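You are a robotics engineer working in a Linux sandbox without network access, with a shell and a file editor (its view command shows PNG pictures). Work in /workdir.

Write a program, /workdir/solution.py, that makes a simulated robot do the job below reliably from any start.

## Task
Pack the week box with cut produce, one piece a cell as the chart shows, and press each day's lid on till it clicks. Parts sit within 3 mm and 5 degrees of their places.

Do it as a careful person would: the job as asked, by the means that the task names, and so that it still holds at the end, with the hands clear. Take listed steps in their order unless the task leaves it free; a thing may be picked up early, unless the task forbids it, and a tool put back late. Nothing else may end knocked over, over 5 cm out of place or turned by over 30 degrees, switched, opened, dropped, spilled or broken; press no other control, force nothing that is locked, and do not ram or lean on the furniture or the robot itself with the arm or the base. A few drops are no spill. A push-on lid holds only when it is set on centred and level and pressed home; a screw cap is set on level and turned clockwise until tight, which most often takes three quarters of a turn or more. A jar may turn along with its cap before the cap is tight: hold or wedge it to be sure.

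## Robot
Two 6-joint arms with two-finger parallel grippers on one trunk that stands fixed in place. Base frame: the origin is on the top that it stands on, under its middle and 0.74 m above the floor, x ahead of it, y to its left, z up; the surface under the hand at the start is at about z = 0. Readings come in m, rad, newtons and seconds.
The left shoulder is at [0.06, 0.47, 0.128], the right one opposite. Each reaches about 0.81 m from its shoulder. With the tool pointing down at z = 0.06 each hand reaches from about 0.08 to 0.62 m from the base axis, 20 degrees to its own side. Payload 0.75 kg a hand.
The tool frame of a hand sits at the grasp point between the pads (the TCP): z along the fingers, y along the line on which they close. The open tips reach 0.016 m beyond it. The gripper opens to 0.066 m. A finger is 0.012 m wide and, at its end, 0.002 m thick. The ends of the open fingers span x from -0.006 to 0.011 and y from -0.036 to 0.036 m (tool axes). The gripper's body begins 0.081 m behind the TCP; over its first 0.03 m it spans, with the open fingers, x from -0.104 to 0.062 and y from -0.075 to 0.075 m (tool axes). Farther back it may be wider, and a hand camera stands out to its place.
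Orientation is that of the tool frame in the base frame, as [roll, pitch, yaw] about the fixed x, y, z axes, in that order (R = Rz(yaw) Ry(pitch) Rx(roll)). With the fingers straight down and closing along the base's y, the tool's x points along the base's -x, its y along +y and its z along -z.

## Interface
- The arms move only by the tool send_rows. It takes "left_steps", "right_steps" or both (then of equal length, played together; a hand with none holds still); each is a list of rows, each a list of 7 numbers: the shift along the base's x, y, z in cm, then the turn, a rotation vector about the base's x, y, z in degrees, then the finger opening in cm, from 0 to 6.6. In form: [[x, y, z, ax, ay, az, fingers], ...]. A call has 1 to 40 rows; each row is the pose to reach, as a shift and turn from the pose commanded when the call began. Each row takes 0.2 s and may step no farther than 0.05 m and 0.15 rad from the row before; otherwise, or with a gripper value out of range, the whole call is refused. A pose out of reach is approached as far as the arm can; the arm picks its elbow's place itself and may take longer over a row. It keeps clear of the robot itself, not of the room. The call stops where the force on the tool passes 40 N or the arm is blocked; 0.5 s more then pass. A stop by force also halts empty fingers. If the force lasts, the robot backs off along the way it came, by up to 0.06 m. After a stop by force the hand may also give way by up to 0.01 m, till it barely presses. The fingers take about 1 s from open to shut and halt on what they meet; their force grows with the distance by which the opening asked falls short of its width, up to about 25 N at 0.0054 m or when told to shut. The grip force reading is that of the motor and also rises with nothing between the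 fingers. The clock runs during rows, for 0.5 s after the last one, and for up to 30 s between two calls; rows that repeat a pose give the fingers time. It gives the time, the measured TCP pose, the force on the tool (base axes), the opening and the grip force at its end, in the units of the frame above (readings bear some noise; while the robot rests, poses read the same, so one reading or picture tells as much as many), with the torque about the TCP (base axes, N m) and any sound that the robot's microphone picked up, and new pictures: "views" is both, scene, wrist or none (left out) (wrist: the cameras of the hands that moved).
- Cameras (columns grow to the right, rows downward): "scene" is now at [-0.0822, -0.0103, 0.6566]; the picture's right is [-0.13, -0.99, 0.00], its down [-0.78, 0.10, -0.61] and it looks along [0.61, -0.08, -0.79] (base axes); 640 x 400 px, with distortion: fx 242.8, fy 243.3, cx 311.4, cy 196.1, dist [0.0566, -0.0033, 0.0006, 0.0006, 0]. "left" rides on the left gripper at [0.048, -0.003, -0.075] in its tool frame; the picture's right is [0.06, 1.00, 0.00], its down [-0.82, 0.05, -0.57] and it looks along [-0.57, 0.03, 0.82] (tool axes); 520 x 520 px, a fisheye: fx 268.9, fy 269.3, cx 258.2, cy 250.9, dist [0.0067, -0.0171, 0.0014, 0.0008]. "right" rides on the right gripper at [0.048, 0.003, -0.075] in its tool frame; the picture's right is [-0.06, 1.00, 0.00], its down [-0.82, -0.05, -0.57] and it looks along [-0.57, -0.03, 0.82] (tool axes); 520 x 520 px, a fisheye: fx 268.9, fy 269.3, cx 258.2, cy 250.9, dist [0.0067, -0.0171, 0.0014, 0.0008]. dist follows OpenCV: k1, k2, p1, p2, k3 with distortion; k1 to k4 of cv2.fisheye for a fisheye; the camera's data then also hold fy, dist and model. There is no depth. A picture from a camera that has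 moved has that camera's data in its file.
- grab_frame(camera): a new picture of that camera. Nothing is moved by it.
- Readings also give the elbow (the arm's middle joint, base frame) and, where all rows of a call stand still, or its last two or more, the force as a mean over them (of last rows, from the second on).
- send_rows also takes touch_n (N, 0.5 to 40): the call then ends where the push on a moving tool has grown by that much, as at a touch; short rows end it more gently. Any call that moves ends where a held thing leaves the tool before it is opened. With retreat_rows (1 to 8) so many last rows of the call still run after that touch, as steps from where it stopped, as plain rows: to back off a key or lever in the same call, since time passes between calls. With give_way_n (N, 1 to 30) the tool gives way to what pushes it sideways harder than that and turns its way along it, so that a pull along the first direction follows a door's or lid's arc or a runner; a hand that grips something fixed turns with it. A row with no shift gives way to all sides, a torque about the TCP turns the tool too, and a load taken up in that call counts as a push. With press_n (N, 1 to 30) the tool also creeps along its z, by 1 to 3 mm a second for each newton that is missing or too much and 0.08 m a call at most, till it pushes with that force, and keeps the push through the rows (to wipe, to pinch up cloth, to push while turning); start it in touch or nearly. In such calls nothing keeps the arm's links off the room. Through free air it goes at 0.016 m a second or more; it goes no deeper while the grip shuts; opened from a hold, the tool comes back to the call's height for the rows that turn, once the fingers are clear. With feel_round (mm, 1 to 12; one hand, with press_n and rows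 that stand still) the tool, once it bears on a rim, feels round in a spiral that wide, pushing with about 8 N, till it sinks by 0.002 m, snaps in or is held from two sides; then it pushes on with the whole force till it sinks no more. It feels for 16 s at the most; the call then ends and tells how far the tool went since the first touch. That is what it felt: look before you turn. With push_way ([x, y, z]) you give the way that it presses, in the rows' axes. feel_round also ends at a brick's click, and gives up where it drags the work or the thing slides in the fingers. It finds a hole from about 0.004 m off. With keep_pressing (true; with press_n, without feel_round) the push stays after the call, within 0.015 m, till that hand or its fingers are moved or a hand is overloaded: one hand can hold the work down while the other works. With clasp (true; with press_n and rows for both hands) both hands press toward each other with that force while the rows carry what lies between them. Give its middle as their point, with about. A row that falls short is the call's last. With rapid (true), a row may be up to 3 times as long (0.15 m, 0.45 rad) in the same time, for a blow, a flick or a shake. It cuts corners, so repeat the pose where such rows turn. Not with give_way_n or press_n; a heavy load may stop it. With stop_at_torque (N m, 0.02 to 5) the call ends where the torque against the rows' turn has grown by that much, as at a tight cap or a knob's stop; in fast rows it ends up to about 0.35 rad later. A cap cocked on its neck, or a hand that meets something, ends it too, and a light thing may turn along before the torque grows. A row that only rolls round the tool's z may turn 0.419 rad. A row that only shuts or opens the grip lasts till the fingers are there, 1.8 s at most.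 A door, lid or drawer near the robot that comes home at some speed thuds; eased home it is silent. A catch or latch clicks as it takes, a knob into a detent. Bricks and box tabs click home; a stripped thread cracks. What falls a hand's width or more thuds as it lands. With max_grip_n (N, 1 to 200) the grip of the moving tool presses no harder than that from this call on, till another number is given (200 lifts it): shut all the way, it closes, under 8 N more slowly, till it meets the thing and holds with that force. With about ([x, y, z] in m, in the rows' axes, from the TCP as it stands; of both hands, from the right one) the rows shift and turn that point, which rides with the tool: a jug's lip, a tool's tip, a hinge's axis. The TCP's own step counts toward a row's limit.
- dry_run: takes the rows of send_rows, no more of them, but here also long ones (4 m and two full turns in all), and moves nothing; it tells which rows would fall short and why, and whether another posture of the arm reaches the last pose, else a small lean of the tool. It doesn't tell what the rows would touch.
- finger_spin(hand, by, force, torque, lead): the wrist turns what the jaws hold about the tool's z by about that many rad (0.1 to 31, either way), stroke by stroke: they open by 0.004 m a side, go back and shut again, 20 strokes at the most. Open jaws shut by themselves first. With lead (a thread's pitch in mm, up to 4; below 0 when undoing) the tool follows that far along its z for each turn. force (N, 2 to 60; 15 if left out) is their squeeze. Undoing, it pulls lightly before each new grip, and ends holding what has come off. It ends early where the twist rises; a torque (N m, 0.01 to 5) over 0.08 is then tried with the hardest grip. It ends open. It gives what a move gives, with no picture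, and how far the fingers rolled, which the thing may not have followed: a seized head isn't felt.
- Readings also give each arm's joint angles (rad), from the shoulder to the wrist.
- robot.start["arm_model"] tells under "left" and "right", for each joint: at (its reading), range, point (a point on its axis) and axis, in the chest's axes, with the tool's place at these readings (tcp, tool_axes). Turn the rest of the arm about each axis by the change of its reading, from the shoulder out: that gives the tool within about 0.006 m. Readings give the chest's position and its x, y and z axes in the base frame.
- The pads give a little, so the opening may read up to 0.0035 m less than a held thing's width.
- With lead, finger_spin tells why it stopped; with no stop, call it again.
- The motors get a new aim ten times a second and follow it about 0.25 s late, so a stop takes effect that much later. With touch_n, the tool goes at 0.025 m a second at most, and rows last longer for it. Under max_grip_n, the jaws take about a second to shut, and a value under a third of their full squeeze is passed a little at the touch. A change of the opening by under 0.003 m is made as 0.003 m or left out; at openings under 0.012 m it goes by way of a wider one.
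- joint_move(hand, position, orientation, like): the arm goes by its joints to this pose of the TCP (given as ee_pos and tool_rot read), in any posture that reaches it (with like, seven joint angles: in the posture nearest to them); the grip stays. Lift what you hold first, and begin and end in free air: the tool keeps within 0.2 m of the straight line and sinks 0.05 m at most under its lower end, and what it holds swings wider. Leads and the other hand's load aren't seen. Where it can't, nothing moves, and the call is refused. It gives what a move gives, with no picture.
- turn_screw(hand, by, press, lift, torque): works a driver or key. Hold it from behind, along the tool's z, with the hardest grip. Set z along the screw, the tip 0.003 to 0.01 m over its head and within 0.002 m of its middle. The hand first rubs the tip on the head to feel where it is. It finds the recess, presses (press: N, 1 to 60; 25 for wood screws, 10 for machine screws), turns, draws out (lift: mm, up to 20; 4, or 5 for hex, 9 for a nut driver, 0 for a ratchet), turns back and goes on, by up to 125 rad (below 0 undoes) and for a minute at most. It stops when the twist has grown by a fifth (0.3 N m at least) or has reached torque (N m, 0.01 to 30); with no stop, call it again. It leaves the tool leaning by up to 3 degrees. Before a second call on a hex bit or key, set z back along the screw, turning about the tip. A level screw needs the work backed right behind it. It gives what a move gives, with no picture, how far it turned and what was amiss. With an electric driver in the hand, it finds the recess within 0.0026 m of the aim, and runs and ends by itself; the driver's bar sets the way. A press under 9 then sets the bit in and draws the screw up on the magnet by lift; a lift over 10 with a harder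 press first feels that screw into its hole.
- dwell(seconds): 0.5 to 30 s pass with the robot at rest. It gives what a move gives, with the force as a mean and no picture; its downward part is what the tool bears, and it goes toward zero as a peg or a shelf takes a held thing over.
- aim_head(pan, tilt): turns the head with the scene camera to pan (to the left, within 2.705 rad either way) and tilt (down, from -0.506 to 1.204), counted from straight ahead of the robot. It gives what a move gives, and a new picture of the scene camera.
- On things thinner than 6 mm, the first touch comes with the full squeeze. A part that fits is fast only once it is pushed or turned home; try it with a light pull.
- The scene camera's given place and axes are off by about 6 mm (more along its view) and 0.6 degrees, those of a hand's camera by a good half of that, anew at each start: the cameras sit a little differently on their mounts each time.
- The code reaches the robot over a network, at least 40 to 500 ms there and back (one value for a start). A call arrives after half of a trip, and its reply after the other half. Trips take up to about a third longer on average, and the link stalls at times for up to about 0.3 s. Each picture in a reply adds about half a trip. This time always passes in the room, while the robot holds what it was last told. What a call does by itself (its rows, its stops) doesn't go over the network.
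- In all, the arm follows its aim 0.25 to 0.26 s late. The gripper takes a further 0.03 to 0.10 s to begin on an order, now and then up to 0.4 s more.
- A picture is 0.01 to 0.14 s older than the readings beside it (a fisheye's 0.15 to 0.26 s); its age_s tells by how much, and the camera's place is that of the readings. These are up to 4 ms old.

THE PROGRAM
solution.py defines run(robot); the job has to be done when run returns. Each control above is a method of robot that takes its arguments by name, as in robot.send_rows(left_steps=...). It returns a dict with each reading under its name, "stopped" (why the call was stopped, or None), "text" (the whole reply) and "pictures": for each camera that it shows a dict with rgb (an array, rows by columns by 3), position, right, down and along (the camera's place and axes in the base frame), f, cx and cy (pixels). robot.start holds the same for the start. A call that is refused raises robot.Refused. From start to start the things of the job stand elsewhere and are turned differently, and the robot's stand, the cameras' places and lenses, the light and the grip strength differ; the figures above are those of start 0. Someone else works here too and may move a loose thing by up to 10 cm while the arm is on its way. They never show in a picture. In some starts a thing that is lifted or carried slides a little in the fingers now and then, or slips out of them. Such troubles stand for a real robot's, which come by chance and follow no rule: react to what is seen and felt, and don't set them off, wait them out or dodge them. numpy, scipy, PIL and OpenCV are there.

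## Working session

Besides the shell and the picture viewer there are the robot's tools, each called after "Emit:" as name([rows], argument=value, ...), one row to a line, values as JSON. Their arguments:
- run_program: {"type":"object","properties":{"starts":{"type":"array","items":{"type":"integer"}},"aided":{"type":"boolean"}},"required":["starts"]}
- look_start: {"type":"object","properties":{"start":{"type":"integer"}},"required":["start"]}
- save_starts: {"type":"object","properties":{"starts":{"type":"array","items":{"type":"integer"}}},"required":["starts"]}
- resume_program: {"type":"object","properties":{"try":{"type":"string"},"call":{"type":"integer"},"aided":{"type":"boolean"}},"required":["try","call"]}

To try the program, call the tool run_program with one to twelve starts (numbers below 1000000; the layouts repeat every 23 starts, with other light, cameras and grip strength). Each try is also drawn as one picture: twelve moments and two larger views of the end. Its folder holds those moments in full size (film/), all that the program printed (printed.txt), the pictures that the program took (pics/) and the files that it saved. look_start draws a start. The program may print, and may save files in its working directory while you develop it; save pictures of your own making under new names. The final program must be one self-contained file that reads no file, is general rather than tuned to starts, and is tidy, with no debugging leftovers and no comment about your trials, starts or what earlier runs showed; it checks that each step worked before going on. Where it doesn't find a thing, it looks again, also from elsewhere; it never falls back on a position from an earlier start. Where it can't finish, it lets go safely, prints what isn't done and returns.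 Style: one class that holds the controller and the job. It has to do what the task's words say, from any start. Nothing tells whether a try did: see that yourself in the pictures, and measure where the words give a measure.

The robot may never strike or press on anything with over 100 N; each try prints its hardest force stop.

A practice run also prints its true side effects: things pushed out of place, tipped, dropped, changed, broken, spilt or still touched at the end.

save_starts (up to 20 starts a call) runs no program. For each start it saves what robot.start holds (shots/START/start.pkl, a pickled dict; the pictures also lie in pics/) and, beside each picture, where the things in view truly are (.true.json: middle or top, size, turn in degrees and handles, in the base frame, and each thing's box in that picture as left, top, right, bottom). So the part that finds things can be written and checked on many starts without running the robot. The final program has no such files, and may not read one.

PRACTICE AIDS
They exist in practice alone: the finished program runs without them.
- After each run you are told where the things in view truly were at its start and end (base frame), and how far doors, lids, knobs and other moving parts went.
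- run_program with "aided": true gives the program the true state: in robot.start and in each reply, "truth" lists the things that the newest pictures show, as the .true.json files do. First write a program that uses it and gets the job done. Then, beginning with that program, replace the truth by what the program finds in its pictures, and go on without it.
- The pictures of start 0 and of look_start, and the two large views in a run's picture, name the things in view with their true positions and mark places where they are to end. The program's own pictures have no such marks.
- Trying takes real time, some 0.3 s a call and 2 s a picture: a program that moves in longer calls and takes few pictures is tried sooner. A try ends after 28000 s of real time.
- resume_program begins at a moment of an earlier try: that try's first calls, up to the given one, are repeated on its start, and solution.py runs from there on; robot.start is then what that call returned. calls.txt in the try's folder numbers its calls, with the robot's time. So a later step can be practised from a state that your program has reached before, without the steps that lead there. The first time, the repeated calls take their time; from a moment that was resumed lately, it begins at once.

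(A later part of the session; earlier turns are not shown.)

```bash
cd /workdir && cat src/g_pack.py src/h_lids.py src/z_run.py
```

```text
    # ------------------------------------------------------------ packing

    def pick(self, grasp):
        """Takes a piece and lifts it to the height at which it is carried."""
        hand, goal, piece = grasp.hand, grasp.goal, grasp.piece
        floor = piece.frame[2, 3]
        above = drawn_back(goal, floor + piece.shape.size[2] + 0.008)
        self.travel(hand, above, height=floor + LOOK_HEIGHT - 0.005, opening=grasp.opening)
        self.settle(hand, above)
        self.forget(piece)
        self.failed.append(goal)
        if self.presence(hand, piece) < 0.33 * piece.score:
            raise Setback(f"the {piece.kind} isn't under the fingers")
        at_bottom = goal[2, 3] < floor + 0.001
        for again in range(2):
            self.lower(hand, goal, beyond=at_bottom * (0.004 + 0.002 * again))
            if at_bottom:
                self.move(hand, at_height(goal, self.where(hand)[2, 3] + 0.0005), free=False)
            if self.where(hand)[2, 3] > goal[2, 3] + 0.008:
                raise Setback(f"the fingers didn't get down round the {piece.kind}")
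            self.set_fingers(hand, 0, rows=8, max_grip_n=PRODUCE_GRIP)
            width = self.width(hand)
            if 0.015 < width < grasp.opening - 0.002 and (grasp.width is None or abs(width - grasp.width) < 0.006):
                break
            self.set_fingers(hand, grasp.opening)
            if width < 0.005:
                self.dismiss(piece)
            if again or not at_bottom or width < 0.015:
                raise Setback(f"the grip on the {piece.kind} is {1000 * width:.0f} mm wide")
        grasp.held, grasp.hang = width, self.where(hand)[2, 3] - floor
        self.arms[hand].load = apply(inverse(self.where(hand)) @ piece.frame, piece.shape.points * 1.15)
        self.rise(hand, max(CARRY_HEIGHT, floor + 0.03) + grasp.hang)
        self.check_load(grasp)
        self.failed.pop()

    def presence(self, hand, piece):
        return refine_piece([self.hand_view(hand)], piece).score

    def holds(self, grasp):
        return self.arms[grasp.hand].load is not None and self.width(grasp.hand) > grasp.held - 0.008

    def check_load(self, grasp):
        if not self.holds(grasp):
            raise Setback(f"the {grasp.piece.kind} has left the fingers")

    def way_to(self, cell, grasp, above):
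        """The poses that lead to this one above a cell, over the fewest other cells: what falls in is hard to get out."""
        (day, row), hand, z = cell, grasp.hand, above[2, 3]
        y = min(apply(inverse(self.box), self.where(hand)[:3, 3])[1], LANE_Y)
        if abs(y - day_y(day)) < DAY_PITCH / 2:
            return [above]
        if y > BOX_OUTLINE[3] and (day == 0 or hand == "left" and day <= row):
            corners = [pose(above[:3, :3], apply(self.box, [(row - 1) * ROW_PITCH, y, z]))]
        else:
            entry, *on = apply(self.box, [(LANE_X, y, z), (LANE_X, day_y(day) + 0.02, z), (-ROW_PITCH, day_y(day), z)])
            corners = [hand_pose(entry, self.bearing(hand, entry)[0], grasp.tilt)]
            corners += [pose(above[:3, :3], place) for place in on[:row + 1]]
        way = [each for ends in zip(corners, corners[1:] + [above]) for each in waypoints(*ends, 0.028, 0.08)]
        return [self.clear_of_robot(hand, each) for each in corners[:1] + way[:-1]] + [above]

    def put_in_cell(self, cell, grasp, inner):
        """Carries the piece to its cell and lets it down into it."""
        hand, height = grasp.hand, CARRY_HEIGHT + grasp.hang
        self.travel(hand, *self.way_to(cell, grasp, at_height(self.cell_frame(cell) @ inner, height)), height=height)
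        for _ in range(4):
            self.check_load(grasp)
            seen = self.check_box(hand).shows_box
            goal = self.cell_frame(cell) @ inner
            if seen and distance(goal, self.where(hand)) < 0.008:
                break
            higher = self.within_reach(hand, shifted(self.where(hand), z=0.03))
            self.move(hand, at_height(goal, height) if seen else higher)
        else:
            raise Setback("the box isn't seen under the hand")
        self.settle(hand, at_height(goal, height - 0.01))
        if self.lower(hand, goal) > 0.008:
            raise Setback(f"the {grasp.piece.kind} doesn't go into its cell")
        self.check_load(grasp)
        self.let_go(hand, self.width(hand) + 0.006)
        self.move(hand, at_height(goal, TRAVEL_HEIGHT), step=0.015)
        self.check_cell(hand, cell)

    def check_cell(self, hand, cell):
        """Counts a cell as packed once its piece is seen in it."""
        self.set_fingers(hand, FULL_OPENING, rows=4)
        if not self.shows_packed(self.check_box(hand), cell):
            middle = self.cell_frame(cell)[:3, 3]
            heading = self.bearing(hand, middle)[0]
            self.overlook(hand, middle + 0.03 * np.array([np.cos(heading), np.sin(heading), 0]), heading, 0.11)
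            if not self.shows_packed(self.check_box(hand), cell):
                raise Setback(f"the {self.chart[cell]} isn't seen in its cell")
        self.packed.add(cell)

    def put_down(self, grasp, spot):
        hand, piece, goal = grasp.hand, grasp.piece, at_height(spot, self.floor_at(spot[:3, 3]) + grasp.hang)
        self.travel(hand, at_height(goal, CARRY_HEIGHT + grasp.hang), height=CARRY_HEIGHT + grasp.hang)
        self.check_load(grasp)
        self.move(hand, shifted(goal, z=0.055))
        if self.lower(hand, goal, beyond=0.001) > 0.012:
            self.pieces = []        # what is known of the tray is wrong
            raise Setback(f"something lies where the {piece.kind} was to be set down")
        self.check_load(grasp)
        self.let_go(hand, grasp.opening)
        piece.frame = at_height(spot @ inverse(grasp.goal) @ piece.frame, self.floor_at(spot[:3, 3]))
        piece.is_examined = False
        self.pieces.append(piece)
        self.rise(hand)

    def next_plan(self, cell):
        """The plan for a cell. Pieces near the right arm go first, which clears the spots that both arms reach."""
        best = None
        for piece in sorted((each for each in self.pieces if each.kind == self.chart[cell]),
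                            key=lambda each: self.bearing("right", each.frame[:3, 3])[1]):
            plan = self.plan(cell, piece)
            if plan and (best is None or plan.cost < best.cost - 4):
                best = plan
            if best and best.cost < RELAY_COST + 4:
                break
        return best

    def advance(self, cell, plan):
        """Brings a piece one step nearer its cell."""
        hand, kind = plan.grasp.hand, plan.grasp.piece.kind
        seen = self.look_at_piece(plan.grasp)
        if seen is None or seen.kind != kind:
            raise Setback(f"the {kind} isn't where it was")
        plan = self.plan(cell, seen, [hand])
        if plan is None:
            raise Setback(f"the {hand} hand can't take the {kind} as it lies")
        self.pick(plan.grasp)
        try:
            if plan.spot is None:
                self.put_in_cell(cell, plan.grasp, plan.inner)
            else:
                self.put_down(plan.grasp, plan.spot)
        except Setback:
            self.lost_at = self.where(hand)[:3, 3]
            if self.holds(plan.grasp):
                self.rise(hand, CARRY_HEIGHT + plan.grasp.hang)
                self.put_down(plan.grasp, plan.grasp.goal)
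            raise

    def pack_next(self):
        """Works on the first empty cell for which there is a plan."""
        if len(self.missing()) > self.sought_in_vain or not self.pieces:
            self.search_pieces(thorough=not self.pieces)
        self.sought_in_vain = len(self.missing())
        for cell in self.chart:
            plan = cell not in self.packed and self.next_plan(cell)
            if plan:
                return self.advance(cell, plan)
        if self.pieces:
            kind = self.pieces[0].kind
            self.dismiss(self.pieces[0])
            raise Setback(f"neither hand can take the {kind} as it lies")

    # ------------------------------------------------------------ lids

    def seat(self, day):
        return self.box @ flat(0, day_y(day), 0, BOX_TOP - LID_PLUG)

    def note_lid(self, day, lid):
        self.lids[day] = lid
        self.right_edge = min(self.right_edge, lid[1, 3] - LID_OUTLINE[1] * abs(lid[1, 0]))

    def spot_lid(self, day, around, reach, turns):
        """Looks for a lid near this pose from where the right hand is. True if it was found."""
        lid = find_lid(self.hand_view("right"), day, around, reach, turns)
        if lid is None:
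            self.lids.pop(day, None)
            self.lost_at = around[:3, 3]
        else:
            self.note_lid(day, lid)
        return lid is not None

    def search_lid(self, day):
        for turned in rad([0, -50]):
            for centre in self.search_round((-0.1, 0.2, -0.32, 0.13)):
                self.overlook("right", centre, self.bearing("right", centre)[0] + turned, 0.2)
                self.check_box("right")
                if self.spot_lid(day, flat(*centre[:2], 0), 0.15, np.arange(0, 180, 6)):
                    return
        raise GiveUp(f"not found: {DAYS[day]}'s lid")

    def lid_grasp(self, day):
        """The right hand's best pose round a lid's handle: goal in the base frame, grip in that of the lid.

        Close to the arm's base there is only room to take the handle by its ends."""
        hand, lid, seat, ways = "right", self.lids[day], self.seat(day), []
        terrain = self.terrain(lid)
        for turned, heading, tilt in product((0, np.pi), rad([0, 90, -90]), TILTS):
            width, opening = (HANDLE_LENGTH, FULL_OPENING) if heading else (HANDLE_WIDTH, LID_OPENING)
            grip = hand_pose((0, 0, LID_PLATE + 0.001 + 0.006 * abs(tilt)), heading, tilt)
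            goal = lid @ flat(0, 0, turned) @ grip
            cost = (self.strain(hand, goal, yaw_of(lid) + turned + heading, tilt, drawn_back(goal, LID_CARRY + 0.012))
                    + self.strain(hand, seat @ grip, yaw_of(seat) + heading, tilt, shifted(seat, z=0.06) @ grip)
                    + self.crowding(terrain, goal, opening) + 3 * abs(heading)
                    + 0.3 * np.linalg.norm(difference(goal, self.where(hand))[:3]))
            ways.append(SimpleNamespace(
                day=day, goal=goal, grip=grip, heading=heading, width=width, opening=opening, cost=cost))
        best = min(ways, key=lambda way: way.cost)
        if best.cost > HOPELESS:
            self.lost_at = self.lids.pop(day)[:3, 3]
            raise Setback(f"{DAYS[day]}'s lid can't be taken as it lies")
        return best

    def take_lid(self, day):
        """Comes down on a lid's handle, looking on the way, and lifts the lid. Gives the grasp."""
        hand = "right"
        self.make_way_for(hand)
        if day not in self.lids:
            self.search_lid(day)
        for above, reach, turns in ((0.11, 0.1, np.arange(0, 180, 6)), (0.06, 0.012, [-4, 0, 4]), (0.027, 0.006, [0])):
            grasp = self.lid_grasp(day)
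            goal = grasp.goal @ pose(position=[0, 0, -above])
            if above > 0.1 or np.linalg.norm(difference(goal, self.where(hand))[:3]) > 0.5:
                self.travel(hand, self.within_reach(hand, goal), height=LID_CARRY + 0.012, opening=FULL_OPENING)
            else:
                self.move(hand, goal, opening=FULL_OPENING if above > 0.05 else grasp.opening)
            if not self.spot_lid(day, self.lids[day], reach, turns):
                raise Setback(f"{DAYS[day]}'s lid isn't where it was")
        grasp = self.lid_grasp(day)
        self.arms[hand].opening = grasp.opening
        self.settle(hand, grasp.goal @ pose(position=[0, 0, -0.025]))
        self.lost_at = self.lids.pop(day)[:3, 3]
        if self.lower(hand, grasp.goal) > 0.006:
            raise Setback(f"the fingers didn't get down round the handle of {DAYS[day]}'s lid")
        self.set_fingers(hand, 0, rows=8, max_grip_n=LID_GRIP)
        self.carry_lid(grasp, inverse(grasp.grip))
        self.rise(hand, max(LID_CARRY, self.lost_at[2] + 0.04) + grasp.grip[2, 3])
        return grasp

    def holds_lid(self, grasp):
        return self.arms["right"].load is not None and abs(self.width("right") - grasp.width) < 0.0045

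    def carry_lid(self, grasp, held):
        """Notes the lid's pose in the hand's frame."""
        plate = plane_points((-0.099, 0.099, -0.033, 0.033), 0.066, LID_PLATE).reshape(-1, 3)
        self.arms["right"].load = apply(held, plate)
        if not self.holds_lid(grasp):
            raise Setback("the lid isn't in the fingers")

    def aim_lid(self, grasp, follow):
        """Looks at the box and at the lid in the fingers. Gives the hand's pose that would seat the lid."""
        view = self.check_box("right", follow)
        hand_frame = view.frame @ inverse(view.mount)
        doubt = (0.08, 0.008, 0.04, 0.002, 0.008, 0.005) if grasp.heading else (0.008, 0.08, 0.02, 0.008, 0.002, 0.005)
        guesses = [hand_frame @ twist([0, pitch, 0, slid, 0, 0]) @ inverse(grasp.grip)
                   for pitch, slid in ((0, 0), (0, -0.012), (0, 0.012), (-0.2, 0), (0.2, 0))]
        fits = [fit_lid(view, view.open_mask, guess, doubt, (8, 5, 3, 2, 1.5)) for guess in guesses]
        lid, share = max(fits, key=lambda fit: fit[1])
        if share < 0.55:
            raise Setback(f"{DAYS[grasp.day]}'s lid isn't seen in the fingers")
        self.carry_lid(grasp, inverse(hand_frame) @ lid)
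        return self.seat(grasp.day) @ inverse(lid) @ hand_frame, view.shows_box

    def set_lid_on(self, grasp, nudge):
        """Lowers the lid on to its column, centred and level."""
        hand = "right"
        for _ in range(4):
            goal, seen = self.aim_lid(grasp, follow=True)
            if seen and distance(goal, self.where(hand)) < 0.012:
                break
            self.move(hand, self.within_reach(hand, shifted(goal, z=0.06 if seen else 0.1)))
        else:
            raise Setback("the box isn't seen under the lid")
        for height in (0.012, 0.008, 0.008):
            self.move(hand, shifted(goal, z=height), step=0.012)
            goal = shifted(self.aim_lid(grasp, follow=False)[0], *nudge)
            self.settle(hand, shifted(goal, z=0.009), within=0.001, tries=4)
            if not self.clicked:
                self.move(hand, goal, step=0.004, free=False)
            if self.clicked or distance(goal, self.where(hand)) < 0.0015:
                return

    def press_lid(self, grasp):
        """Carries the lid to its column and presses it on until it clicks."""
        hand, arm = "right", self.arms["right"]
        way = [self.within_reach(hand, at_height(self.seat(grasp.day), LID_CARRY + 0.015) @ grasp.grip)]
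        if apply(inverse(self.box), self.where(hand)[:3, 3])[1] < BOX_OUTLINE[2] - 0.05:
            way.insert(0, self.box @ flat(0, BOX_OUTLINE[2] - 0.05, 0, LID_CARRY) @ grasp.grip)
        self.travel(hand, *way, height=LID_CARRY)
        for nudge in LID_NUDGES:
            self.set_lid_on(grasp, nudge)
            for _ in range(8):
                if self.clicked or self.reading[hand + "_contact_force"][2] > LID_PUSH:
                    break
                self.send(hand, [shifted(arm.command, z=-depth) for depth in (0.002, 0.004, 0.005, 0.005)])
            self.move(hand, self.where(hand), free=False)
            if self.clicked:
                return
            self.move(hand, shifted(self.where(hand), z=0.05), step=0.012)
        raise Setback(f"{DAYS[grasp.day]}'s lid doesn't click")

    def close(self, day):
        hand = "right"
        if day in self.closed:
            return
        grasp = self.take_lid(day)
        self.clicked = False
        try:
            self.press_lid(grasp)
        except Setback:
            self.lost_at = self.where(hand)[:3, 3]
            if not self.clicked:
                if self.holds_lid(grasp):
                    self.travel(hand, shifted(grasp.goal, z=0.03), height=LID_CARRY + grasp.grip[2, 3])
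                    self.lower(hand, grasp.goal)
                    self.lids[day] = grasp.goal @ inverse(grasp.grip)
                raise
        self.closed.add(day)
        self.let_go(hand, grasp.opening)
        self.rise(hand, 0.14)
        self.set_fingers(hand, FULL_OPENING, rows=4)
        self.check_lid(day)

    def check_lid(self, day):
        """Looks whether a lid is on its seat. One that has clicked holds the box, and is never lifted again."""
        for turned in rad([0, -50]):
            if turned:
                middle = self.seat(day)[:3, 3]
                self.overlook("right", middle, self.bearing("right", middle)[0] + turned, 0.17)
            view, doubt = self.check_box("right"), (0.01, 0.01, 0.03, 0.003, 0.003, 0.002)
            lid, share = fit_lid(view, view.mask, self.seat(day), doubt, (5, 3, 2, 1.5))
            if share > 0.5 and distance(lid, self.seat(day)) < 0.003:
                return
        print(f"{DAYS[day]}'s lid has clicked, but isn't seen on its seat.")

    # ------------------------------------------------------------ the job

    def persist(self, tries, step, *arguments):
        """Does a step, and after a setback does it again."""
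        for _ in range(tries):
            try:
                self.free_hands()
                return step(*arguments)
            except (Setback, ValueError, cv2.error) as setback:     # a fit can break down on a picture that shows too little
                print(f"Setback: {setback}.")
        raise GiveUp(f"{tries} setbacks in a row")

    def prepare(self):
        head_view = self.find_things()
        self.calibrate("right")
        self.read_chart(head_view)
        self.calibrate("left")
        self.survey_tray()

    def pack(self):
        self.persist(3, self.prepare)
        for _ in range(4 * len(self.chart)):
            if self.packed != self.chart.keys():
                self.persist(12, self.pack_next)

    def is_ready(self, day):
        """Whether a day's cells are packed. While a piece is missing, not so where one couldn't be got out of them."""
        has_stray = self.packed != self.chart.keys() and any(
            inside(apply(inverse(self.seat(day)), goal[:3, 3]), LID_OUTLINE) for goal in self.failed)
        return all((day, row) in self.packed for row in range(len(ROWS))) and not has_stray

    def close_days(self):
        for day in filter(self.is_ready, range(len(DAYS))):
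            self.persist(8, self.close, day)

    def clear_hands(self):
        for hand in HANDS:
            self.persist(3, self.park, hand)

    def run(self):
        for hand in HANDS:
            self.anchor(hand)
        for stage in (self.pack, self.close_days, self.clear_hands):
            try:
                stage()
            except GiveUp as reason:
                print(f"Giving up: {reason}.")
        undone = [f"{DAYS[day]}'s {ROWS[row]} cell"
                  for day, row in np.ndindex(len(DAYS), len(ROWS)) if (day, row) not in self.packed]
        undone += [f"{name}'s lid" for day, name in enumerate(DAYS) if day not in self.closed]
        print("Not done: " + ", ".join(undone) + "." if undone else "The box is packed and all its lids are on.")


def run(robot):
    WeekBoxJob(robot).run()
```

```bash
cd /workdir && cat src/b_pieces.py src/b_things.py; cat e14.py; cat lg.py; cat dr.py; ls runs | tail -5
```

```text
# ---------------------------------------------------------------- produce

def piece_shapes():
    """The ways in which the pieces can lie. The fingers close along y; the first way of a kind is its usual one."""
    around = np.linspace(0, 2 * np.pi, 20, endpoint=False)
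    along, over = (grid.ravel() for grid in np.meshgrid(np.linspace(0, np.pi, 13), np.linspace(0, 1, 13)))

    def ball(x, y, z, sweep, fullness=1.0):
        radius = np.abs(np.sin(along)) ** fullness
        return np.stack([x * np.cos(along), y * radius * np.cos(over * sweep), z * radius * np.sin(over * sweep)], 1)

    def rod(*ends):
        return np.vstack([np.stack([0 * around + x, r * np.cos(around), r * np.sin(around)], 1) for x, r in ends])

    def resting(points, turned):
        points = points @ Rotation.from_euler("xyz", turned, degrees=True).as_matrix().T
        return points - np.r_[(points.min(0) + points.max(0))[:2] / 2, points[:, 2].min()]

    def lying(kind, points, turned, symmetry, grip_height, held_width=None, is_round=False, rolls=0, colour=None):
        points = resting(points, turned)
        return SimpleNamespace(
            kind=kind, points=points, held=resting(points, (rolls, 0, 0)), size=np.ptp(points, axis=0),
            symmetry=symmetry, grip_height=grip_height, usual=held_width is not None, held_width=held_width,
            is_round=is_round, play=0.011 if kind == "apple" else 0.015,
            colour=DIRECTIONS + COLOURS.index(colour or kind))

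    apple = ball(0.0265, 0.028, 0.029, rad(116), 0.68)
    carrot = rod((-0.0217, 0.0163), (0.0217, 0.015))
    cucumber = rod((0, 0.02), (0.033, 0.02))[:, [1, 2, 0]]
    cucumber[20:] += [0.0046, 0, 0] - cucumber[20:, :1] * [0, 0, 0.275]
    pineapple = np.array([(-21.5, -12.3, 0), (22.5, -13.3, 0), (4, -17.3, 41.5), (-20, -16.3, 40.5),
                          (-21.5, 16.8, 0), (21, 19.3, 0), (4, 16.3, 37.5), (-20, 15.3, 34.5)]) / 1000
    return [lying("apple", apple, (0, 0, 0), 1, 0.0, 0.0255, rolls=-26),
            lying("apple", apple, (-148, 0, 0), 2, 0.008, colour="apple flesh"),
            lying("apple", apple, (-129, 0, 0), 1, 0.008, colour="apple flesh"),
            lying("carrot", carrot, (0, 0, 0), 2, 0.008, 0.031),
            lying("carrot", carrot, (0, -90, 0), 0, 0.025, is_round=True, colour="carrot end"),
            lying("cucumber", cucumber, (0, 0, 0), 1, 0.019, 0.040, is_round=True),
            lying("cucumber", cucumber, (0, 82, 90), 2, 0.018),
            lying("kale", ball(0.023, 0.0175, 0.018, 2 * np.pi), (0, 0, 0), 2, 0.013, 0.0335),
            lying("pineapple", pineapple, (0, 0, 0), 1, 0.022, 0.0335),
            lying("pineapple", pineapple, (0, -90, 0), 1, 0.018),
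            lying("pineapple", pineapple, (0, 113, 0), 1, 0.018),
            lying("pineapple", pineapple, (84, 0, 0), 1, 0.018),
            lying("pineapple", pineapple, (-86, 0, 0), 1, 0.018),
            lying("pineapple", pineapple, (188, 0, 0), 1, 0.018)]


SHAPES = piece_shapes()


def produce_colours(rgb):
    """How much each pixel of a white-balanced picture looks like each colour of the produce, from 0 to 1."""
    log = 100 * np.log(rgb + 12)
    red, yellow, level = log[..., 0] - log[..., 1], log[..., 1] - log[..., 2], np.uint8(np.minimum(rgb[..., 1], 255))
    colours = []
    for rows in PRODUCE_COLOURS.values():
        *limits, usual = (np.float32(np.interp(np.arange(256), GREEN_LEVELS, column))[level] for column in zip(*rows))
        colours.append(usual * ramp(np.minimum(red - limits[0], limits[1] - red), -6, 0)
                       * ramp(np.minimum(yellow - limits[2], limits[3] - yellow), -12, 0))
    return colours


def feature_maps(view):
    """Maps of sharp edges by direction, then of each kind's colour, with a border around the picture."""
    if not hasattr(view, "features"):
        image = view.log @ np.float32([[0.5, 0.9, 0.4], [0.5, -0.9, 0.4], [0.5, 0, -0.8]])
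        gx, gy = (cv2.Sobel(image, cv2.CV_32F, k, 1 - k, scale=1 / 8) for k in (1, 0))
        xx, xy, yy = ((a * b).sum(2) for a, b in ((gx, gx), (gx, gy), (gy, gy)))
        background = cv2.medianBlur(np.uint8(np.minimum(np.sqrt(xx + yy) * 1000, 255)), 11) / np.float32(1000)
        maps = []
        for angle in np.arange(DIRECTIONS, dtype=np.float32) * np.pi / DIRECTIONS:
            c, s = np.cos(angle), np.sin(angle)
            across = np.maximum(c * c * xx + 2 * c * s * xy + s * s * yy, 0)
            sharp = np.sqrt(across) - np.sqrt(np.maximum(xx + yy - across, 0)) - 0.8 * background
            maps.append(cv2.GaussianBlur(cv2.dilate(ramp(sharp, 0.004, 0.04), np.ones((3, 3))), (0, 0), 1))
        cast = view.white ** ramp(np.float32(view.rgb), 255, 215)       # glare is white whatever the light
        colours = produce_colours(cv2.GaussianBlur(view.rgb / cast, (0, 0), 1))
        xx, xy, yy = (cv2.GaussianBlur(each, (0, 0), 2) for each in (xx, xy, yy))
        frilly = np.sqrt(np.maximum(xx + yy - np.hypot(xx - yy, 2 * xy), 0) / 2)
        colours[COLOURS.index("kale")] *= ramp(frilly - np.median(frilly[view.mask > 0]), 0.005, 0.021)
        maps += [cv2.GaussianBlur(colour, (0, 0), 2) for colour in colours]
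        view.features = np.pad(np.float32(np.array(maps) * view.mask), ((0, 0), (BORDER, BORDER), (BORDER, BORDER)))
    return view.features


def piece_probes(view, shape, frame):
    """The feature map and pixel of each probe for a piece at this pose: 40 on its outline, 35 in it, 20 around it."""
    hull = cv2.convexHull(np.float32(project(view, apply(frame, shape.points))))[:, 0]
    hull = np.vstack([hull, hull[:1]])
    way = np.r_[0, np.cumsum(np.linalg.norm(np.diff(hull, axis=0), axis=1))]
    outline = np.stack([np.interp(np.arange(40) / 40 * way[-1], way, hull[:, k]) for k in (0, 1)], 1)
    along = np.roll(outline, -1, 0) - np.roll(outline, 1, 0)
    directions = np.int32(np.round(np.arctan2(along[:, 0], -along[:, 1]) / np.pi * DIRECTIONS)) % DIRECTIONS
    middle = outline.mean(0)
    rings = [middle + (outline[::every] - middle) * scale
             for every, scale in ((1, 1), (2, 0.87), (4, 0.6), (8, 0.3), (2, 1.2))]
    return np.r_[directions, np.full(55, shape.colour)], np.vstack(rings)


def match_scores(view, shape, frame, shifts):
    """How well a view shows a shape at this pose, moved over the table by each of these shifts."""
    features, (maps, probes) = feature_maps(view), piece_probes(view, shape, frame)
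    pixels = project(view, apply(frame, [0, 0, shape.size[2] / 2]) + 0.001 * np.eye(3, k=-1))
    steps = np.int32(np.round(np.clip(shifts @ (pixels[1:] - pixels[0]) / 0.001, -50, 50)))
    columns, rows = np.int32(np.round(np.clip(probes + BORDER, 50, np.array(features.shape[:0:-1]) - 51))).T
    unmoved = np.ravel_multi_index((maps, rows, columns), features.shape)
    values = features.take(unmoved[:, None] + steps @ [1, features.shape[2]])
    all_round = np.sqrt(values[:40].reshape(8, 5, -1).mean(1)).mean(0) ** 2
    colour = np.maximum(values[40:75].mean(0) - 0.5 * values[75:].mean(0), 0)
    by_edge = 0.15 if shape.kind == "kale" else 0.6
    return all_round ** by_edge * colour ** (1 - by_edge) * (1 if shape.usual else 0.9)


def match_piece(views, shape, frames, reach):
    """The best match in these views of a shape at one of these poses, moved by up to reach."""
    shifts = plane_points((-reach, reach, -reach, reach), min(reach / 8, 0.0014)).reshape(-1, 3)[:, :2]
    scores = np.mean([[match_scores(view, shape, frame, shifts) for frame in frames] for view in views], axis=0)
    frame, shift = np.unravel_index(scores.argmax(), scores.shape)
    return SimpleNamespace(shape=shape, kind=shape.kind, score=scores.max(), is_examined=len(views) > 1,
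                           frame=shifted(frames[frame], *shifts[shift]))


def fit_piece(views, shape, place, reach):
    """The best match of a shape that rests within reach of this place."""
    yaws = np.arange(0, 360 / shape.symmetry, 15) if shape.symmetry else [0]
    return match_piece(views, shape, [flat(place[0], place[1], rad(yaw), place[2]) for yaw in yaws], reach)


def refine_piece(views, piece):
    turns = (0, -5, 5, -10, 10) if piece.shape.symmetry else (0,)
    return match_piece(views, piece.shape, [piece.frame @ flat(0, 0, rad(by)) for by in turns], 0.004)


def best_piece(views, shapes, place, reach):
    matches = [refine_piece(views, fit_piece(views, shape, place, reach)) for shape in shapes]
    return max(matches, key=lambda each: each.score)


def shapes_of(kind):
    return [shape for shape in SHAPES if shape.kind == kind]


def find_pieces(view, places, shapes):
    """The pieces that rest near these places, the clearest first."""
    features, found = feature_maps(view), []
    patch = plane_points((-0.025, 0.025, -0.025, 0.025), 0.005, 0.02)
    for place in (place for place in places if in_view(view, place + [0, 0, 0.02])[0]):
        probes = np.clip(project(view, place + patch), -BORDER, None)
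        for shape in shapes:
            if sample(features[shape.colour], probes + BORDER).mean() > 0.05:
                piece = fit_piece([view], shape, place, 0.022)
                if piece.score > 0.25:
                    found.append(refine_piece([view], piece))
    return distinct([piece for piece in found if piece.score > 0.3])


def overlap(*pieces):
    """The area, in square mm, that two matches share."""
    outlines = [cv2.convexHull(np.float32(apply(piece.frame, piece.shape.points)[:, :2] * 1000)) for piece in pieces]
    return cv2.intersectConvexConvex(*outlines)[0]


def distinct(pieces):
    """The best of each group of matches that overlap."""
    kept = []
    for piece in sorted(pieces, key=lambda each: -each.score):
        if all(overlap(piece, other) < 130 for other in kept):
            kept.append(piece)
    return kept


# ---------------------------------------------------------------- tray, lids and chart

def scan_for_tray(view, around, reach, box):
    """The tray's rough pose, by a rim that is less red than the table. So is the box, which is left out."""
    step = 0.004
    bounds = np.array(TRAY_OUTLINE) + [-0.016, 0.016, -0.016, 0.016]
    points = plane_points(bounds, step)
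    tray = inside(points, TRAY_OUTLINE)
    frames = [around @ flat(0, 0, yaw, TRAY_RIM) for yaw in rad(np.arange(-30, 31, 3))]
    red = view.log[..., 0] - view.log[..., 1]
    table = apply(around, plane_points((-0.25, 0.25, -0.3, 0.3), 0.01).reshape(-1, 3))
    grey = 2 * ramp(np.percentile(sample(red * view.mask, project(view, table)), 80) - red, 0.06, 0.18) - 1
    corners = apply(box, list(product(BOX_OUTLINE[:2], BOX_OUTLINE[2:], (0, BOX_TOP))))
    cv2.fillConvexPoly(grey, cv2.convexHull(np.int32(project(view, corners))), 0)
    rim = tray & ~inside(points, TRAY_OUTLINE, -0.016)
    score, frame = scan(view, [grey], [balanced(rim, ~tray)], bounds, step, frames, reach)
    return score, shifted(frame, z=-TRAY_RIM)


def fit_tray(view, guess):
    """Fits the tray's pose by its rim, which is colder in colour than the table. Gives it and the share seen."""
    warmth, model = view.log[..., 0] - view.log[..., 2], rectangle(TRAY_OUTLINE, TRAY_RIM, -1, 0.025)
    values, _, [(on_edge, visible)] = align(
        view, [(warmth, view.mask, model)], lambda at: [inverse(view.frame) @ guess @ flat(*at)],
        np.zeros(3), np.diag(np.square((0.01, 0.01, 0.04))), (6, 4, 3, 2))
    return guess @ flat(*values), on_edge / max(visible, 0.4 * len(model))


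def lid_colour(view, day):
    """How much each pixel looks like this day's lid. The orange one is told from the wood by its saturation."""
    colour, saturation = day_colours(view.rgb)[day], hue_and_saturation(view.rgb)[1]
    wood = colour * view.mask > 0.5
    if DAYS[day] == "Tuesday" and wood.any():
        return colour * ramp(saturation - np.median(saturation[wood]), 0.07, 0.18)
    return colour


def scan_for_lid(view, day, around, reach, yaws):
    """A lid's rough pose at the height of around, by its colour, outline and windows."""
    step = 0.003
    bounds = np.array(LID_OUTLINE) + [-0.012, 0.012, -0.012, 0.012]
    points = plane_points(bounds, step)
    plate = inside(points, LID_OUTLINE) & ~inside(np.abs(points), LID_WINDOW)
    frames = [around @ flat(0, 0, yaw, LID_PLATE) for yaw in yaws]
    score, frame = scan(view, [lid_colour(view, day)], [balanced(plate, ~plate)], bounds, step, frames, reach)
    return score, shifted(frame, z=-LID_PLATE)


def fit_lid(view, mask, guess, doubt, spans):
    """Fits a lid's pose in the base frame. Gives it and the share of its edges that were seen."""
    model = lid_edges()
    values, _, [(on_edge, visible)] = align(
        view, [(view.chroma, mask, model)], lambda at: [inverse(view.frame) @ guess @ twist(at)],
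        np.zeros(6), np.diag(np.square(doubt)), spans)
    return guess @ twist(values), on_edge / max(visible, 0.3 * len(model))


def find_lid(view, day, around, reach, turns):
    """The pose of a lid that lies near this one, or None. One that has fallen may lie higher, lower or aslant."""
    score, rough = scan_for_lid(view, day, around, (reach, reach), rad(turns))
    if score < 0.2:
        return None
    lid, share = fit_lid(view, view.mask, rough, (0.01, 0.01, 0.05, 0.005, 0.005, 0.003), (5, 3, 2, 1.5))
    if share < 0.8:
        eye = view.frame[:3, 3]
        for z, (roll, pitch) in product((0.005, 0.03, 0.06), ((0, 0), (-0.4, 0), (0.4, 0), (0, -0.3), (0, 0.3))):
            place = eye + (rough[:3, 3] - eye) * (z - eye[2]) / (rough[2, 3] - eye[2])
            guess = flat(*place[:2], yaw_of(rough), z) @ twist([roll, pitch, 0, 0, 0, 0])
            other = fit_lid(view, view.mask, guess, (0.15, 0.15, 0.1, 0.01, 0.01, 0.015), (12, 8, 5, 3, 2, 1.5))
            lid, share = max((lid, share), other, key=lambda fit: fit[1])
    return lid if share > 0.55 else None


def scan_for_chart(view, around, reach, yaws):
    """The chart's pose, by the coloured headings and frames of its columns."""
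    step = 0.003
    bounds = (0.009, 0.279, -0.204, 0.171)
    points, templates = plane_points(bounds, step), []
    for y in CHART_COLUMNS:
        cells = np.any([inside(points - [x, y, 0], (-0.031, 0.031, -0.0295, 0.0295)) for x in CHART_ROWS], axis=0)
        column = inside(points - [0, y, 0], (CHART_HEADING[0], 0.267, *CHART_HEADING[2:]))
        beside = inside(points - [0, y, 0], (0, 1, -0.045, 0.045)) & ~column
        templates.append(balanced(column & ~cells, beside | cells))
    leaning = pose(turn([0, CHART_LEAN - np.pi / 2, 0]))
    frames = [around @ flat(x, 0, yaw) @ leaning for x in np.arange(-reach[0], reach[0] + 0.001, 0.01) for yaw in yaws]
    return scan(view, day_colours(view.rgb), templates, bounds, step, frames, (0.009, reach[1]))


def icon_detail(rgb):
    """A picture's local contrasts of brightness and colour, which sun and shade change little."""
    opponents = np.log(np.float32(rgb) + 40) @ np.float32([[0.2, 1, 0.4], [0.2, -1, 0.4], [0.2, 0, -0.8]])
    return opponents - cv2.GaussianBlur(opponents, (0, 0), 8)


def chart_icons():
    """The chart's pictures of each kind, a pixel a millimetre."""
    icons = {kind: np.full((55, 63, 3), (240, 238, 230), np.uint8) for kind in KINDS}
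    cv2.ellipse(icons["apple"], (31, 19), (24, 23), 0, 0, 180, (215, 60, 50), -1)
    cv2.ellipse(icons["apple"], (31, 19), (20, 19), 0, 0, 180, (250, 235, 175), -1)
    cv2.rectangle(icons["carrot"], (9, 15), (53, 39), (240, 135, 45), -1)
    cv2.ellipse(icons["carrot"], (49, 27), (6, 12), 0, 0, 360, (250, 180, 80), -1)
    cv2.circle(icons["cucumber"], (31, 27), 20, (140, 195, 80), -1)
    cv2.circle(icons["cucumber"], (31, 27), 17, (225, 238, 185), -1)
    cv2.circle(icons["kale"], (31, 27), 20, (55, 130, 60), -1)
    cv2.rectangle(icons["kale"], (30, 19), (32, 46), (150, 200, 120), -1)
    cv2.fillConvexPoly(icons["pineapple"], np.int32([(12, 11), (50, 11), (44, 44), (18, 44)]), (248, 215, 60))
    return [icon_detail(cv2.GaussianBlur(icon, (0, 0), 1.5))[5:-5, 5:-5] for icon in icons.values()]


def read_icons(view, chart):
    """How well each kind's icon matches each cell of the chart: [day, row, kind], zero where none is made out."""
    matches, icons = np.zeros((len(DAYS), len(ROWS), len(KINDS))), chart_icons()
    points = plane_points((-0.0195, 0.0345, -0.031, 0.031), 0.001)[::-1, ::-1]
    for day, row in np.ndindex(matches.shape[:2]):
        pixels = project(view, apply(chart, points + [CHART_ROWS[row], CHART_COLUMNS[day], 0]))
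        if sample(view.mask, pixels).min() > 0.99:
            patch = icon_detail(sample(view.rgb, pixels))
            matches[day, row] = [cv2.matchTemplate(patch, icon, cv2.TM_CCOEFF_NORMED).max() for icon in icons]
    return matches * (matches.max(2, keepdims=True) > 0.42)


# ---------------------------------------------------------------- the gripper's room

def gripper_points(opening):
    """Points on the outside of the fingers and of the gripper's body, in the hand's frame."""
    behind = np.linspace(0, 0.06, 9)
    fingers = [np.stack([x, side * (opening / 2 + thick), -behind], 1)
               for side in (-1, 1) for x in (-0.005 - 0.367 * behind, 0 * behind, 0.006 + 0.198 * behind)
               for thick in (0 * behind, 0.003 + 0.44 * behind)]
    return np.vstack(fingers + [plane_points(GRIPPER_BODY, 0.0185, -0.093).reshape(-1, 3)])


def depth_in_cell(heading, width, off_centre):
    """How far below the rim the fingertips may go to let go of a piece of this width."""
    c, s = np.sort(np.abs([np.cos(heading), np.sin(heading)]))[::-1]
    room = CELL_HALF - 0.001 - off_centre - c * (width / 2 + 0.0045) - s * 0.006
    return np.clip(room / (0.44 * c + 0.3 * s), 0.003, 0.022)
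import builtins
class Clumsy(Logged):
    """drops pieces on purpose on the way to their cells"""
    pending=None; spoilt=()
    def way_to(self, cell, grasp, goal):
        way=super().way_to(cell, grasp, goal)
        if not hasattr(self,'rng'): self.rng=np.random.default_rng(int(1e5*abs(self.robot.start['left_ee_pos'][1]))+SEED); self.dropped=set(); self.spoilt=[]
        day,row=cell; hand=grasp.hand
        if cell in self.dropped or day==0 or len(way)<2 or self.pending: return way
        self.dropped.add(cell); P=apply(inverse(self.box),[w[:3,3] for w in way])
        over=[k for k in range(len(way)) if inside(P[k],BOX_CELLS,.008) and distance(way[k],self.cell_frame(cell))>.034]
        if any(distance(way[k],flat(*p[:2],0))<.04 for k in over for p in self.spoilt): over=[]
        lane=[k for k in range(len(way)) if P[k,0]<-.1]
        what='cell' if over and self.rng.random()>LANE_SHARE else 'lane'
        if what=='lane' and not lane: return way
        k=self.rng.choice(over if what=='cell' else lane); to=shifted(way[k],*self.rng.uniform(-.004,.004,2))
        self.travel(hand,*way[:k],to,height=goal[2,3])
        self.let_go(hand,FULL_OPENING); self.hand_view(hand)
        t=self.true_near(grasp.piece.kind,to[:3,3])
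        self.say('DROP',what,grasp.piece.kind,cell,P[k,:2].round(3),t and (apply(inverse(self.box),t['centre']).round(3),t['tilt']))
        self.pending=[cell,np.array(t['centre']) if t else to[:3,3],0]
        raise Setback('dropped')
    def least_score(self, piece):
        return np.inf if any(np.linalg.norm(piece.frame[:2,3]-p[:2])<.035 for p in self.spoilt) else super().least_score(piece)
    def next_plan(self, cell):
        if self.pending:    # only the dropped piece will do
            if cell!=self.pending[0]: return None
            keep=self.pieces; near=[p for p in keep if p.kind==self.chart[cell] and (np.linalg.norm(p.frame[:2,3]-self.pending[1][:2])<.06 or p.is_examined)]
            if near: return self.plan(cell,near[0])
            return None
        return super().next_plan(cell)
    def pack_next(self):
        if self.pending:
            cell,place,n=self.pending; self.pending[2]+=1
            if cell in self.packed: self.say('RESULT ok',n); self.pending=None; return
            if n>=4:
                self.say('RESULT lost'); self.packed.add(cell); self.spoilt.append(place); self.pending=None
                self.pieces=[p for p in self.pieces if np.linalg.norm(p.frame[:2,3]-place[:2])>.04]; return
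            if self.missing(): self.phantoms=[]; self.lost_at=place; self.search_pieces(False)
            plan=cell not in self.packed and self.next_plan(cell)
            if plan: self.advance(cell,plan)
            return
        super().pack_next()
    def close_days(self): pass
SEED=1; LANE_SHARE=.15
def run(robot):
    def body(j):
        j.run(); j.robot.grab_frame(camera='scene')
    p=builtins.print; globals()['print']=lambda *a: None if str(a[0]).startswith(('Setback','Not done')) else p(*a)
    debug_run(robot,body,Clumsy)
import pickle,sys,glob,numpy as np
d=glob.glob('runs/'+sys.argv[1]+'*')[0] if not sys.argv[1].startswith('runs') else sys.argv[1]
d='runs/'+sys.argv[1] if glob.glob('runs/'+sys.argv[1]) else d
calls,notes=pickle.load(open(d+'/log.pkl','rb')); a=int(sys.argv[2]) if len(sys.argv)>2 else 0; b=int(sys.argv[3]) if len(sys.argv)>3 else 10**6
full=len(sys.argv)>4
for k,(n,kw,r) in enumerate(calls):
    if not a<=k<=b: continue
    if full and 'time_s' in r and n!='grab_frame':
        h='left' if 'left_steps' in kw else 'right'
        print(k,n,h[0],len(kw.get(h+'_steps',[])),{x:y for x,y in kw.items() if 'steps' not in x} or '','t%.1f'%r['time_s'],r[h+'_ee_pos'],'w%.1f g%.1f'%(r[h+'_grip_width']*1000,r[h+'_grip_force']),r[h+'_contact_force'],r.get('stopped') or '',r.get('heard') or '')
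    elif r.get('stopped'): print(k,'STOP',r['stopped'][:70])
    elif r.get('heard'): print(k,'HEARD',r['heard'])
    for c,t,x in notes:
        if c==k and t=='say': print(k,'  ',x['text'])
        if c==k and t=='fit' and full: print(k,'   fit %.2f n%d s%.0f'%(x['share'],x['in_view'],x['surprise']))
import pickle,sys,glob,re
for d in sorted(glob.glob('runs/'+sys.argv[1]+'*')):
    calls,notes=pickle.load(open(d+'/log.pkl','rb')); print(d); line=None
    for c,s in [(c,x['text']) for c,t,x in notes if t=='say']:
        if s.startswith('DROP'): line='%d %s'%(c,re.sub(' +',' ',s.replace('array',''))[5:])
        elif line and s.startswith('RESULT'): print(line,s); line=None
        elif line and s.startswith('pick'): line+=' | z%s %s'%(s.split(']')[0].split()[-1][2:],s.split()[-1])
        elif line and s.startswith('exam') and s.endswith('None'): line+=' x'
        elif line and s.startswith('SETBACK') and 'dropped' not in s: line+=' !'+s[-14:]
        elif not line and s.startswith('SETBACK'): print('      ',c,s[:110])
    if line: print(line)
038_start1003
038_start1004
038_start1008
038_start2
038_start9
```

```bash
cd /workdir && python3 lg.py 038_start2 140 420 | cut -c1-220; ls runs/038_start2 runs/038_start2/film
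```

```text
140    exam apple 0 0.65 [0.229 0.161 0.004] > 0 0.72 z4 true 1 t0
140    pick left apple [0.227 0.16  0.004] h70 t18 c5.1
142    presence apple 0.73
143 STOP stopped in row 9 (left hand): the force on the tool changed by as much
147    held 25.0 hang 2.5
150    DROP cell apple (1, 1) [-0.001  0.145] (array([-0.006,  0.124,  0.049]), 16)
150    SETBACK dropped
160    exam apple 0 0.59 [ 0.239 -0.043  0.04 ] > 0 0.56 z40 true 4 t16
162    look right apple  0.48 off 3 true 5 t16
162    pick right apple [ 0.239 -0.043  0.058] h130 t0 c29.2
165    presence apple 0.47
168    SETBACK the grip on the apple is 13 mm wide
193    exam apple 0 0.54 [ 0.243 -0.039  0.04 ] > None
199    RESULT lost
202    look left carrot  0.73 off 1 true 2 t0
202    pick left carrot [0.353 0.088 0.012] h-70 t18 c1.3
204    presence carrot 0.65
207    held 29.8 hang 9.9
210    DROP cell carrot (1, 2) [0.061 0.146] (array([0.072, 0.143, 0.051]), 92)
210    SETBACK dropped
220    exam carrot 3 0.61 [ 0.317 -0.02   0.04 ] > 3 0.46 z40 true 4 t92
223    look left carrot  0.57 off 2 true 0 t0
223    pick left carrot [0.356 0.159 0.012] h-110 t18 c1.9
225    presence carrot 0.36
228    held 29.8 hang 7.0
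235    cell (1, 2)
237    RESULT ok 1
239    look left cucumber  0.93 off 1 true 3 t0
239    pick left cucumber [0.421 0.155 0.023] h-45 t0 c0.0
241    presence cucumber 0.88
244    held 38.1 hang 18.4
252    look right cucumber  0.82 off 3 true 3 t0
252    pick right cucumber [0.237 0.082 0.023] h70 t6 c0.4
255    presence cucumber 0.81
256 STOP stopped in row 8 (right hand): the force on the tool changed by as muc
259    held 38.4 hang 20.1
262    DROP lane cucumber (2, 0) [-0.138  0.179] (array([-0.149,  0.186,  0.02 ]), 0)
262    SETBACK dropped
271    exam cucumber 5 0.59 [0.094 0.01  0.   ] > None
281    exam cucumber 5 0.67 [0.093 0.011 0.   ] > None
289    exam cucumber 5 0.64 [0.094 0.011 0.   ] > None
301    exam cucumber 5 0.62 [0.094 0.01  0.   ] > None
311    exam cucumber 5 0.64 [0.092 0.013 0.   ] > None
325    exam cucumber 5 0.55 [0.094 0.011 0.   ] > None
335    exam cucumber 5 0.66 [0.093 0.013 0.   ] > None
343    exam cucumber 5 0.64 [0.093 0.008 0.   ] > None
355    exam cucumber 5 0.59 [0.094 0.01  0.   ] > None
365    exam cucumber 5 0.63 [0.093 0.013 0.   ] > None
370    RESULT lost
373    look left kale  0.79 off 2 true 0 t0
373    pick left kale [0.485 0.157 0.017] h-90 t0 c0.3
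377    presence kale 0.74
380    held 33.6 hang 12.0
388    look right kale  0.77 off 7 true 4 t0
388    pick right kale [0.235 0.078 0.017] h75 t6 c0.4
393    presence kale 0.75
396    held 31.0 hang 18.1
399    DROP cell kale (2, 1) [-0.085  0.005] (array([-0.05 , -0.005,  0.023]), 119)
399    SETBACK dropped
408    exam kale 7 0.60 [ 0.204 -0.18   0.04 ] > 7 0.60 z26 true 6 t119
408    RESULT lost
411    look left pineapple  0.86 off 4 true 3 t0
411    pick left pineapple [0.295 0.156 0.026] h20 t0 c0.5
413    presence pineapple 0.86
416    held 33.0 hang 21.8
runs/038_start2:
calls.txt
film
film.png
log.pkl
pics
printed.txt
solution.py

runs/038_start2/film:
00_0s.png
01_56s.png
02_120s.png
03_251s.png
04_415s.png
05_646s.png
06_903s.png
07_1122s.png
08_1391s.png
09_1902s.png
10_2351s.png
11_2638s.png
```

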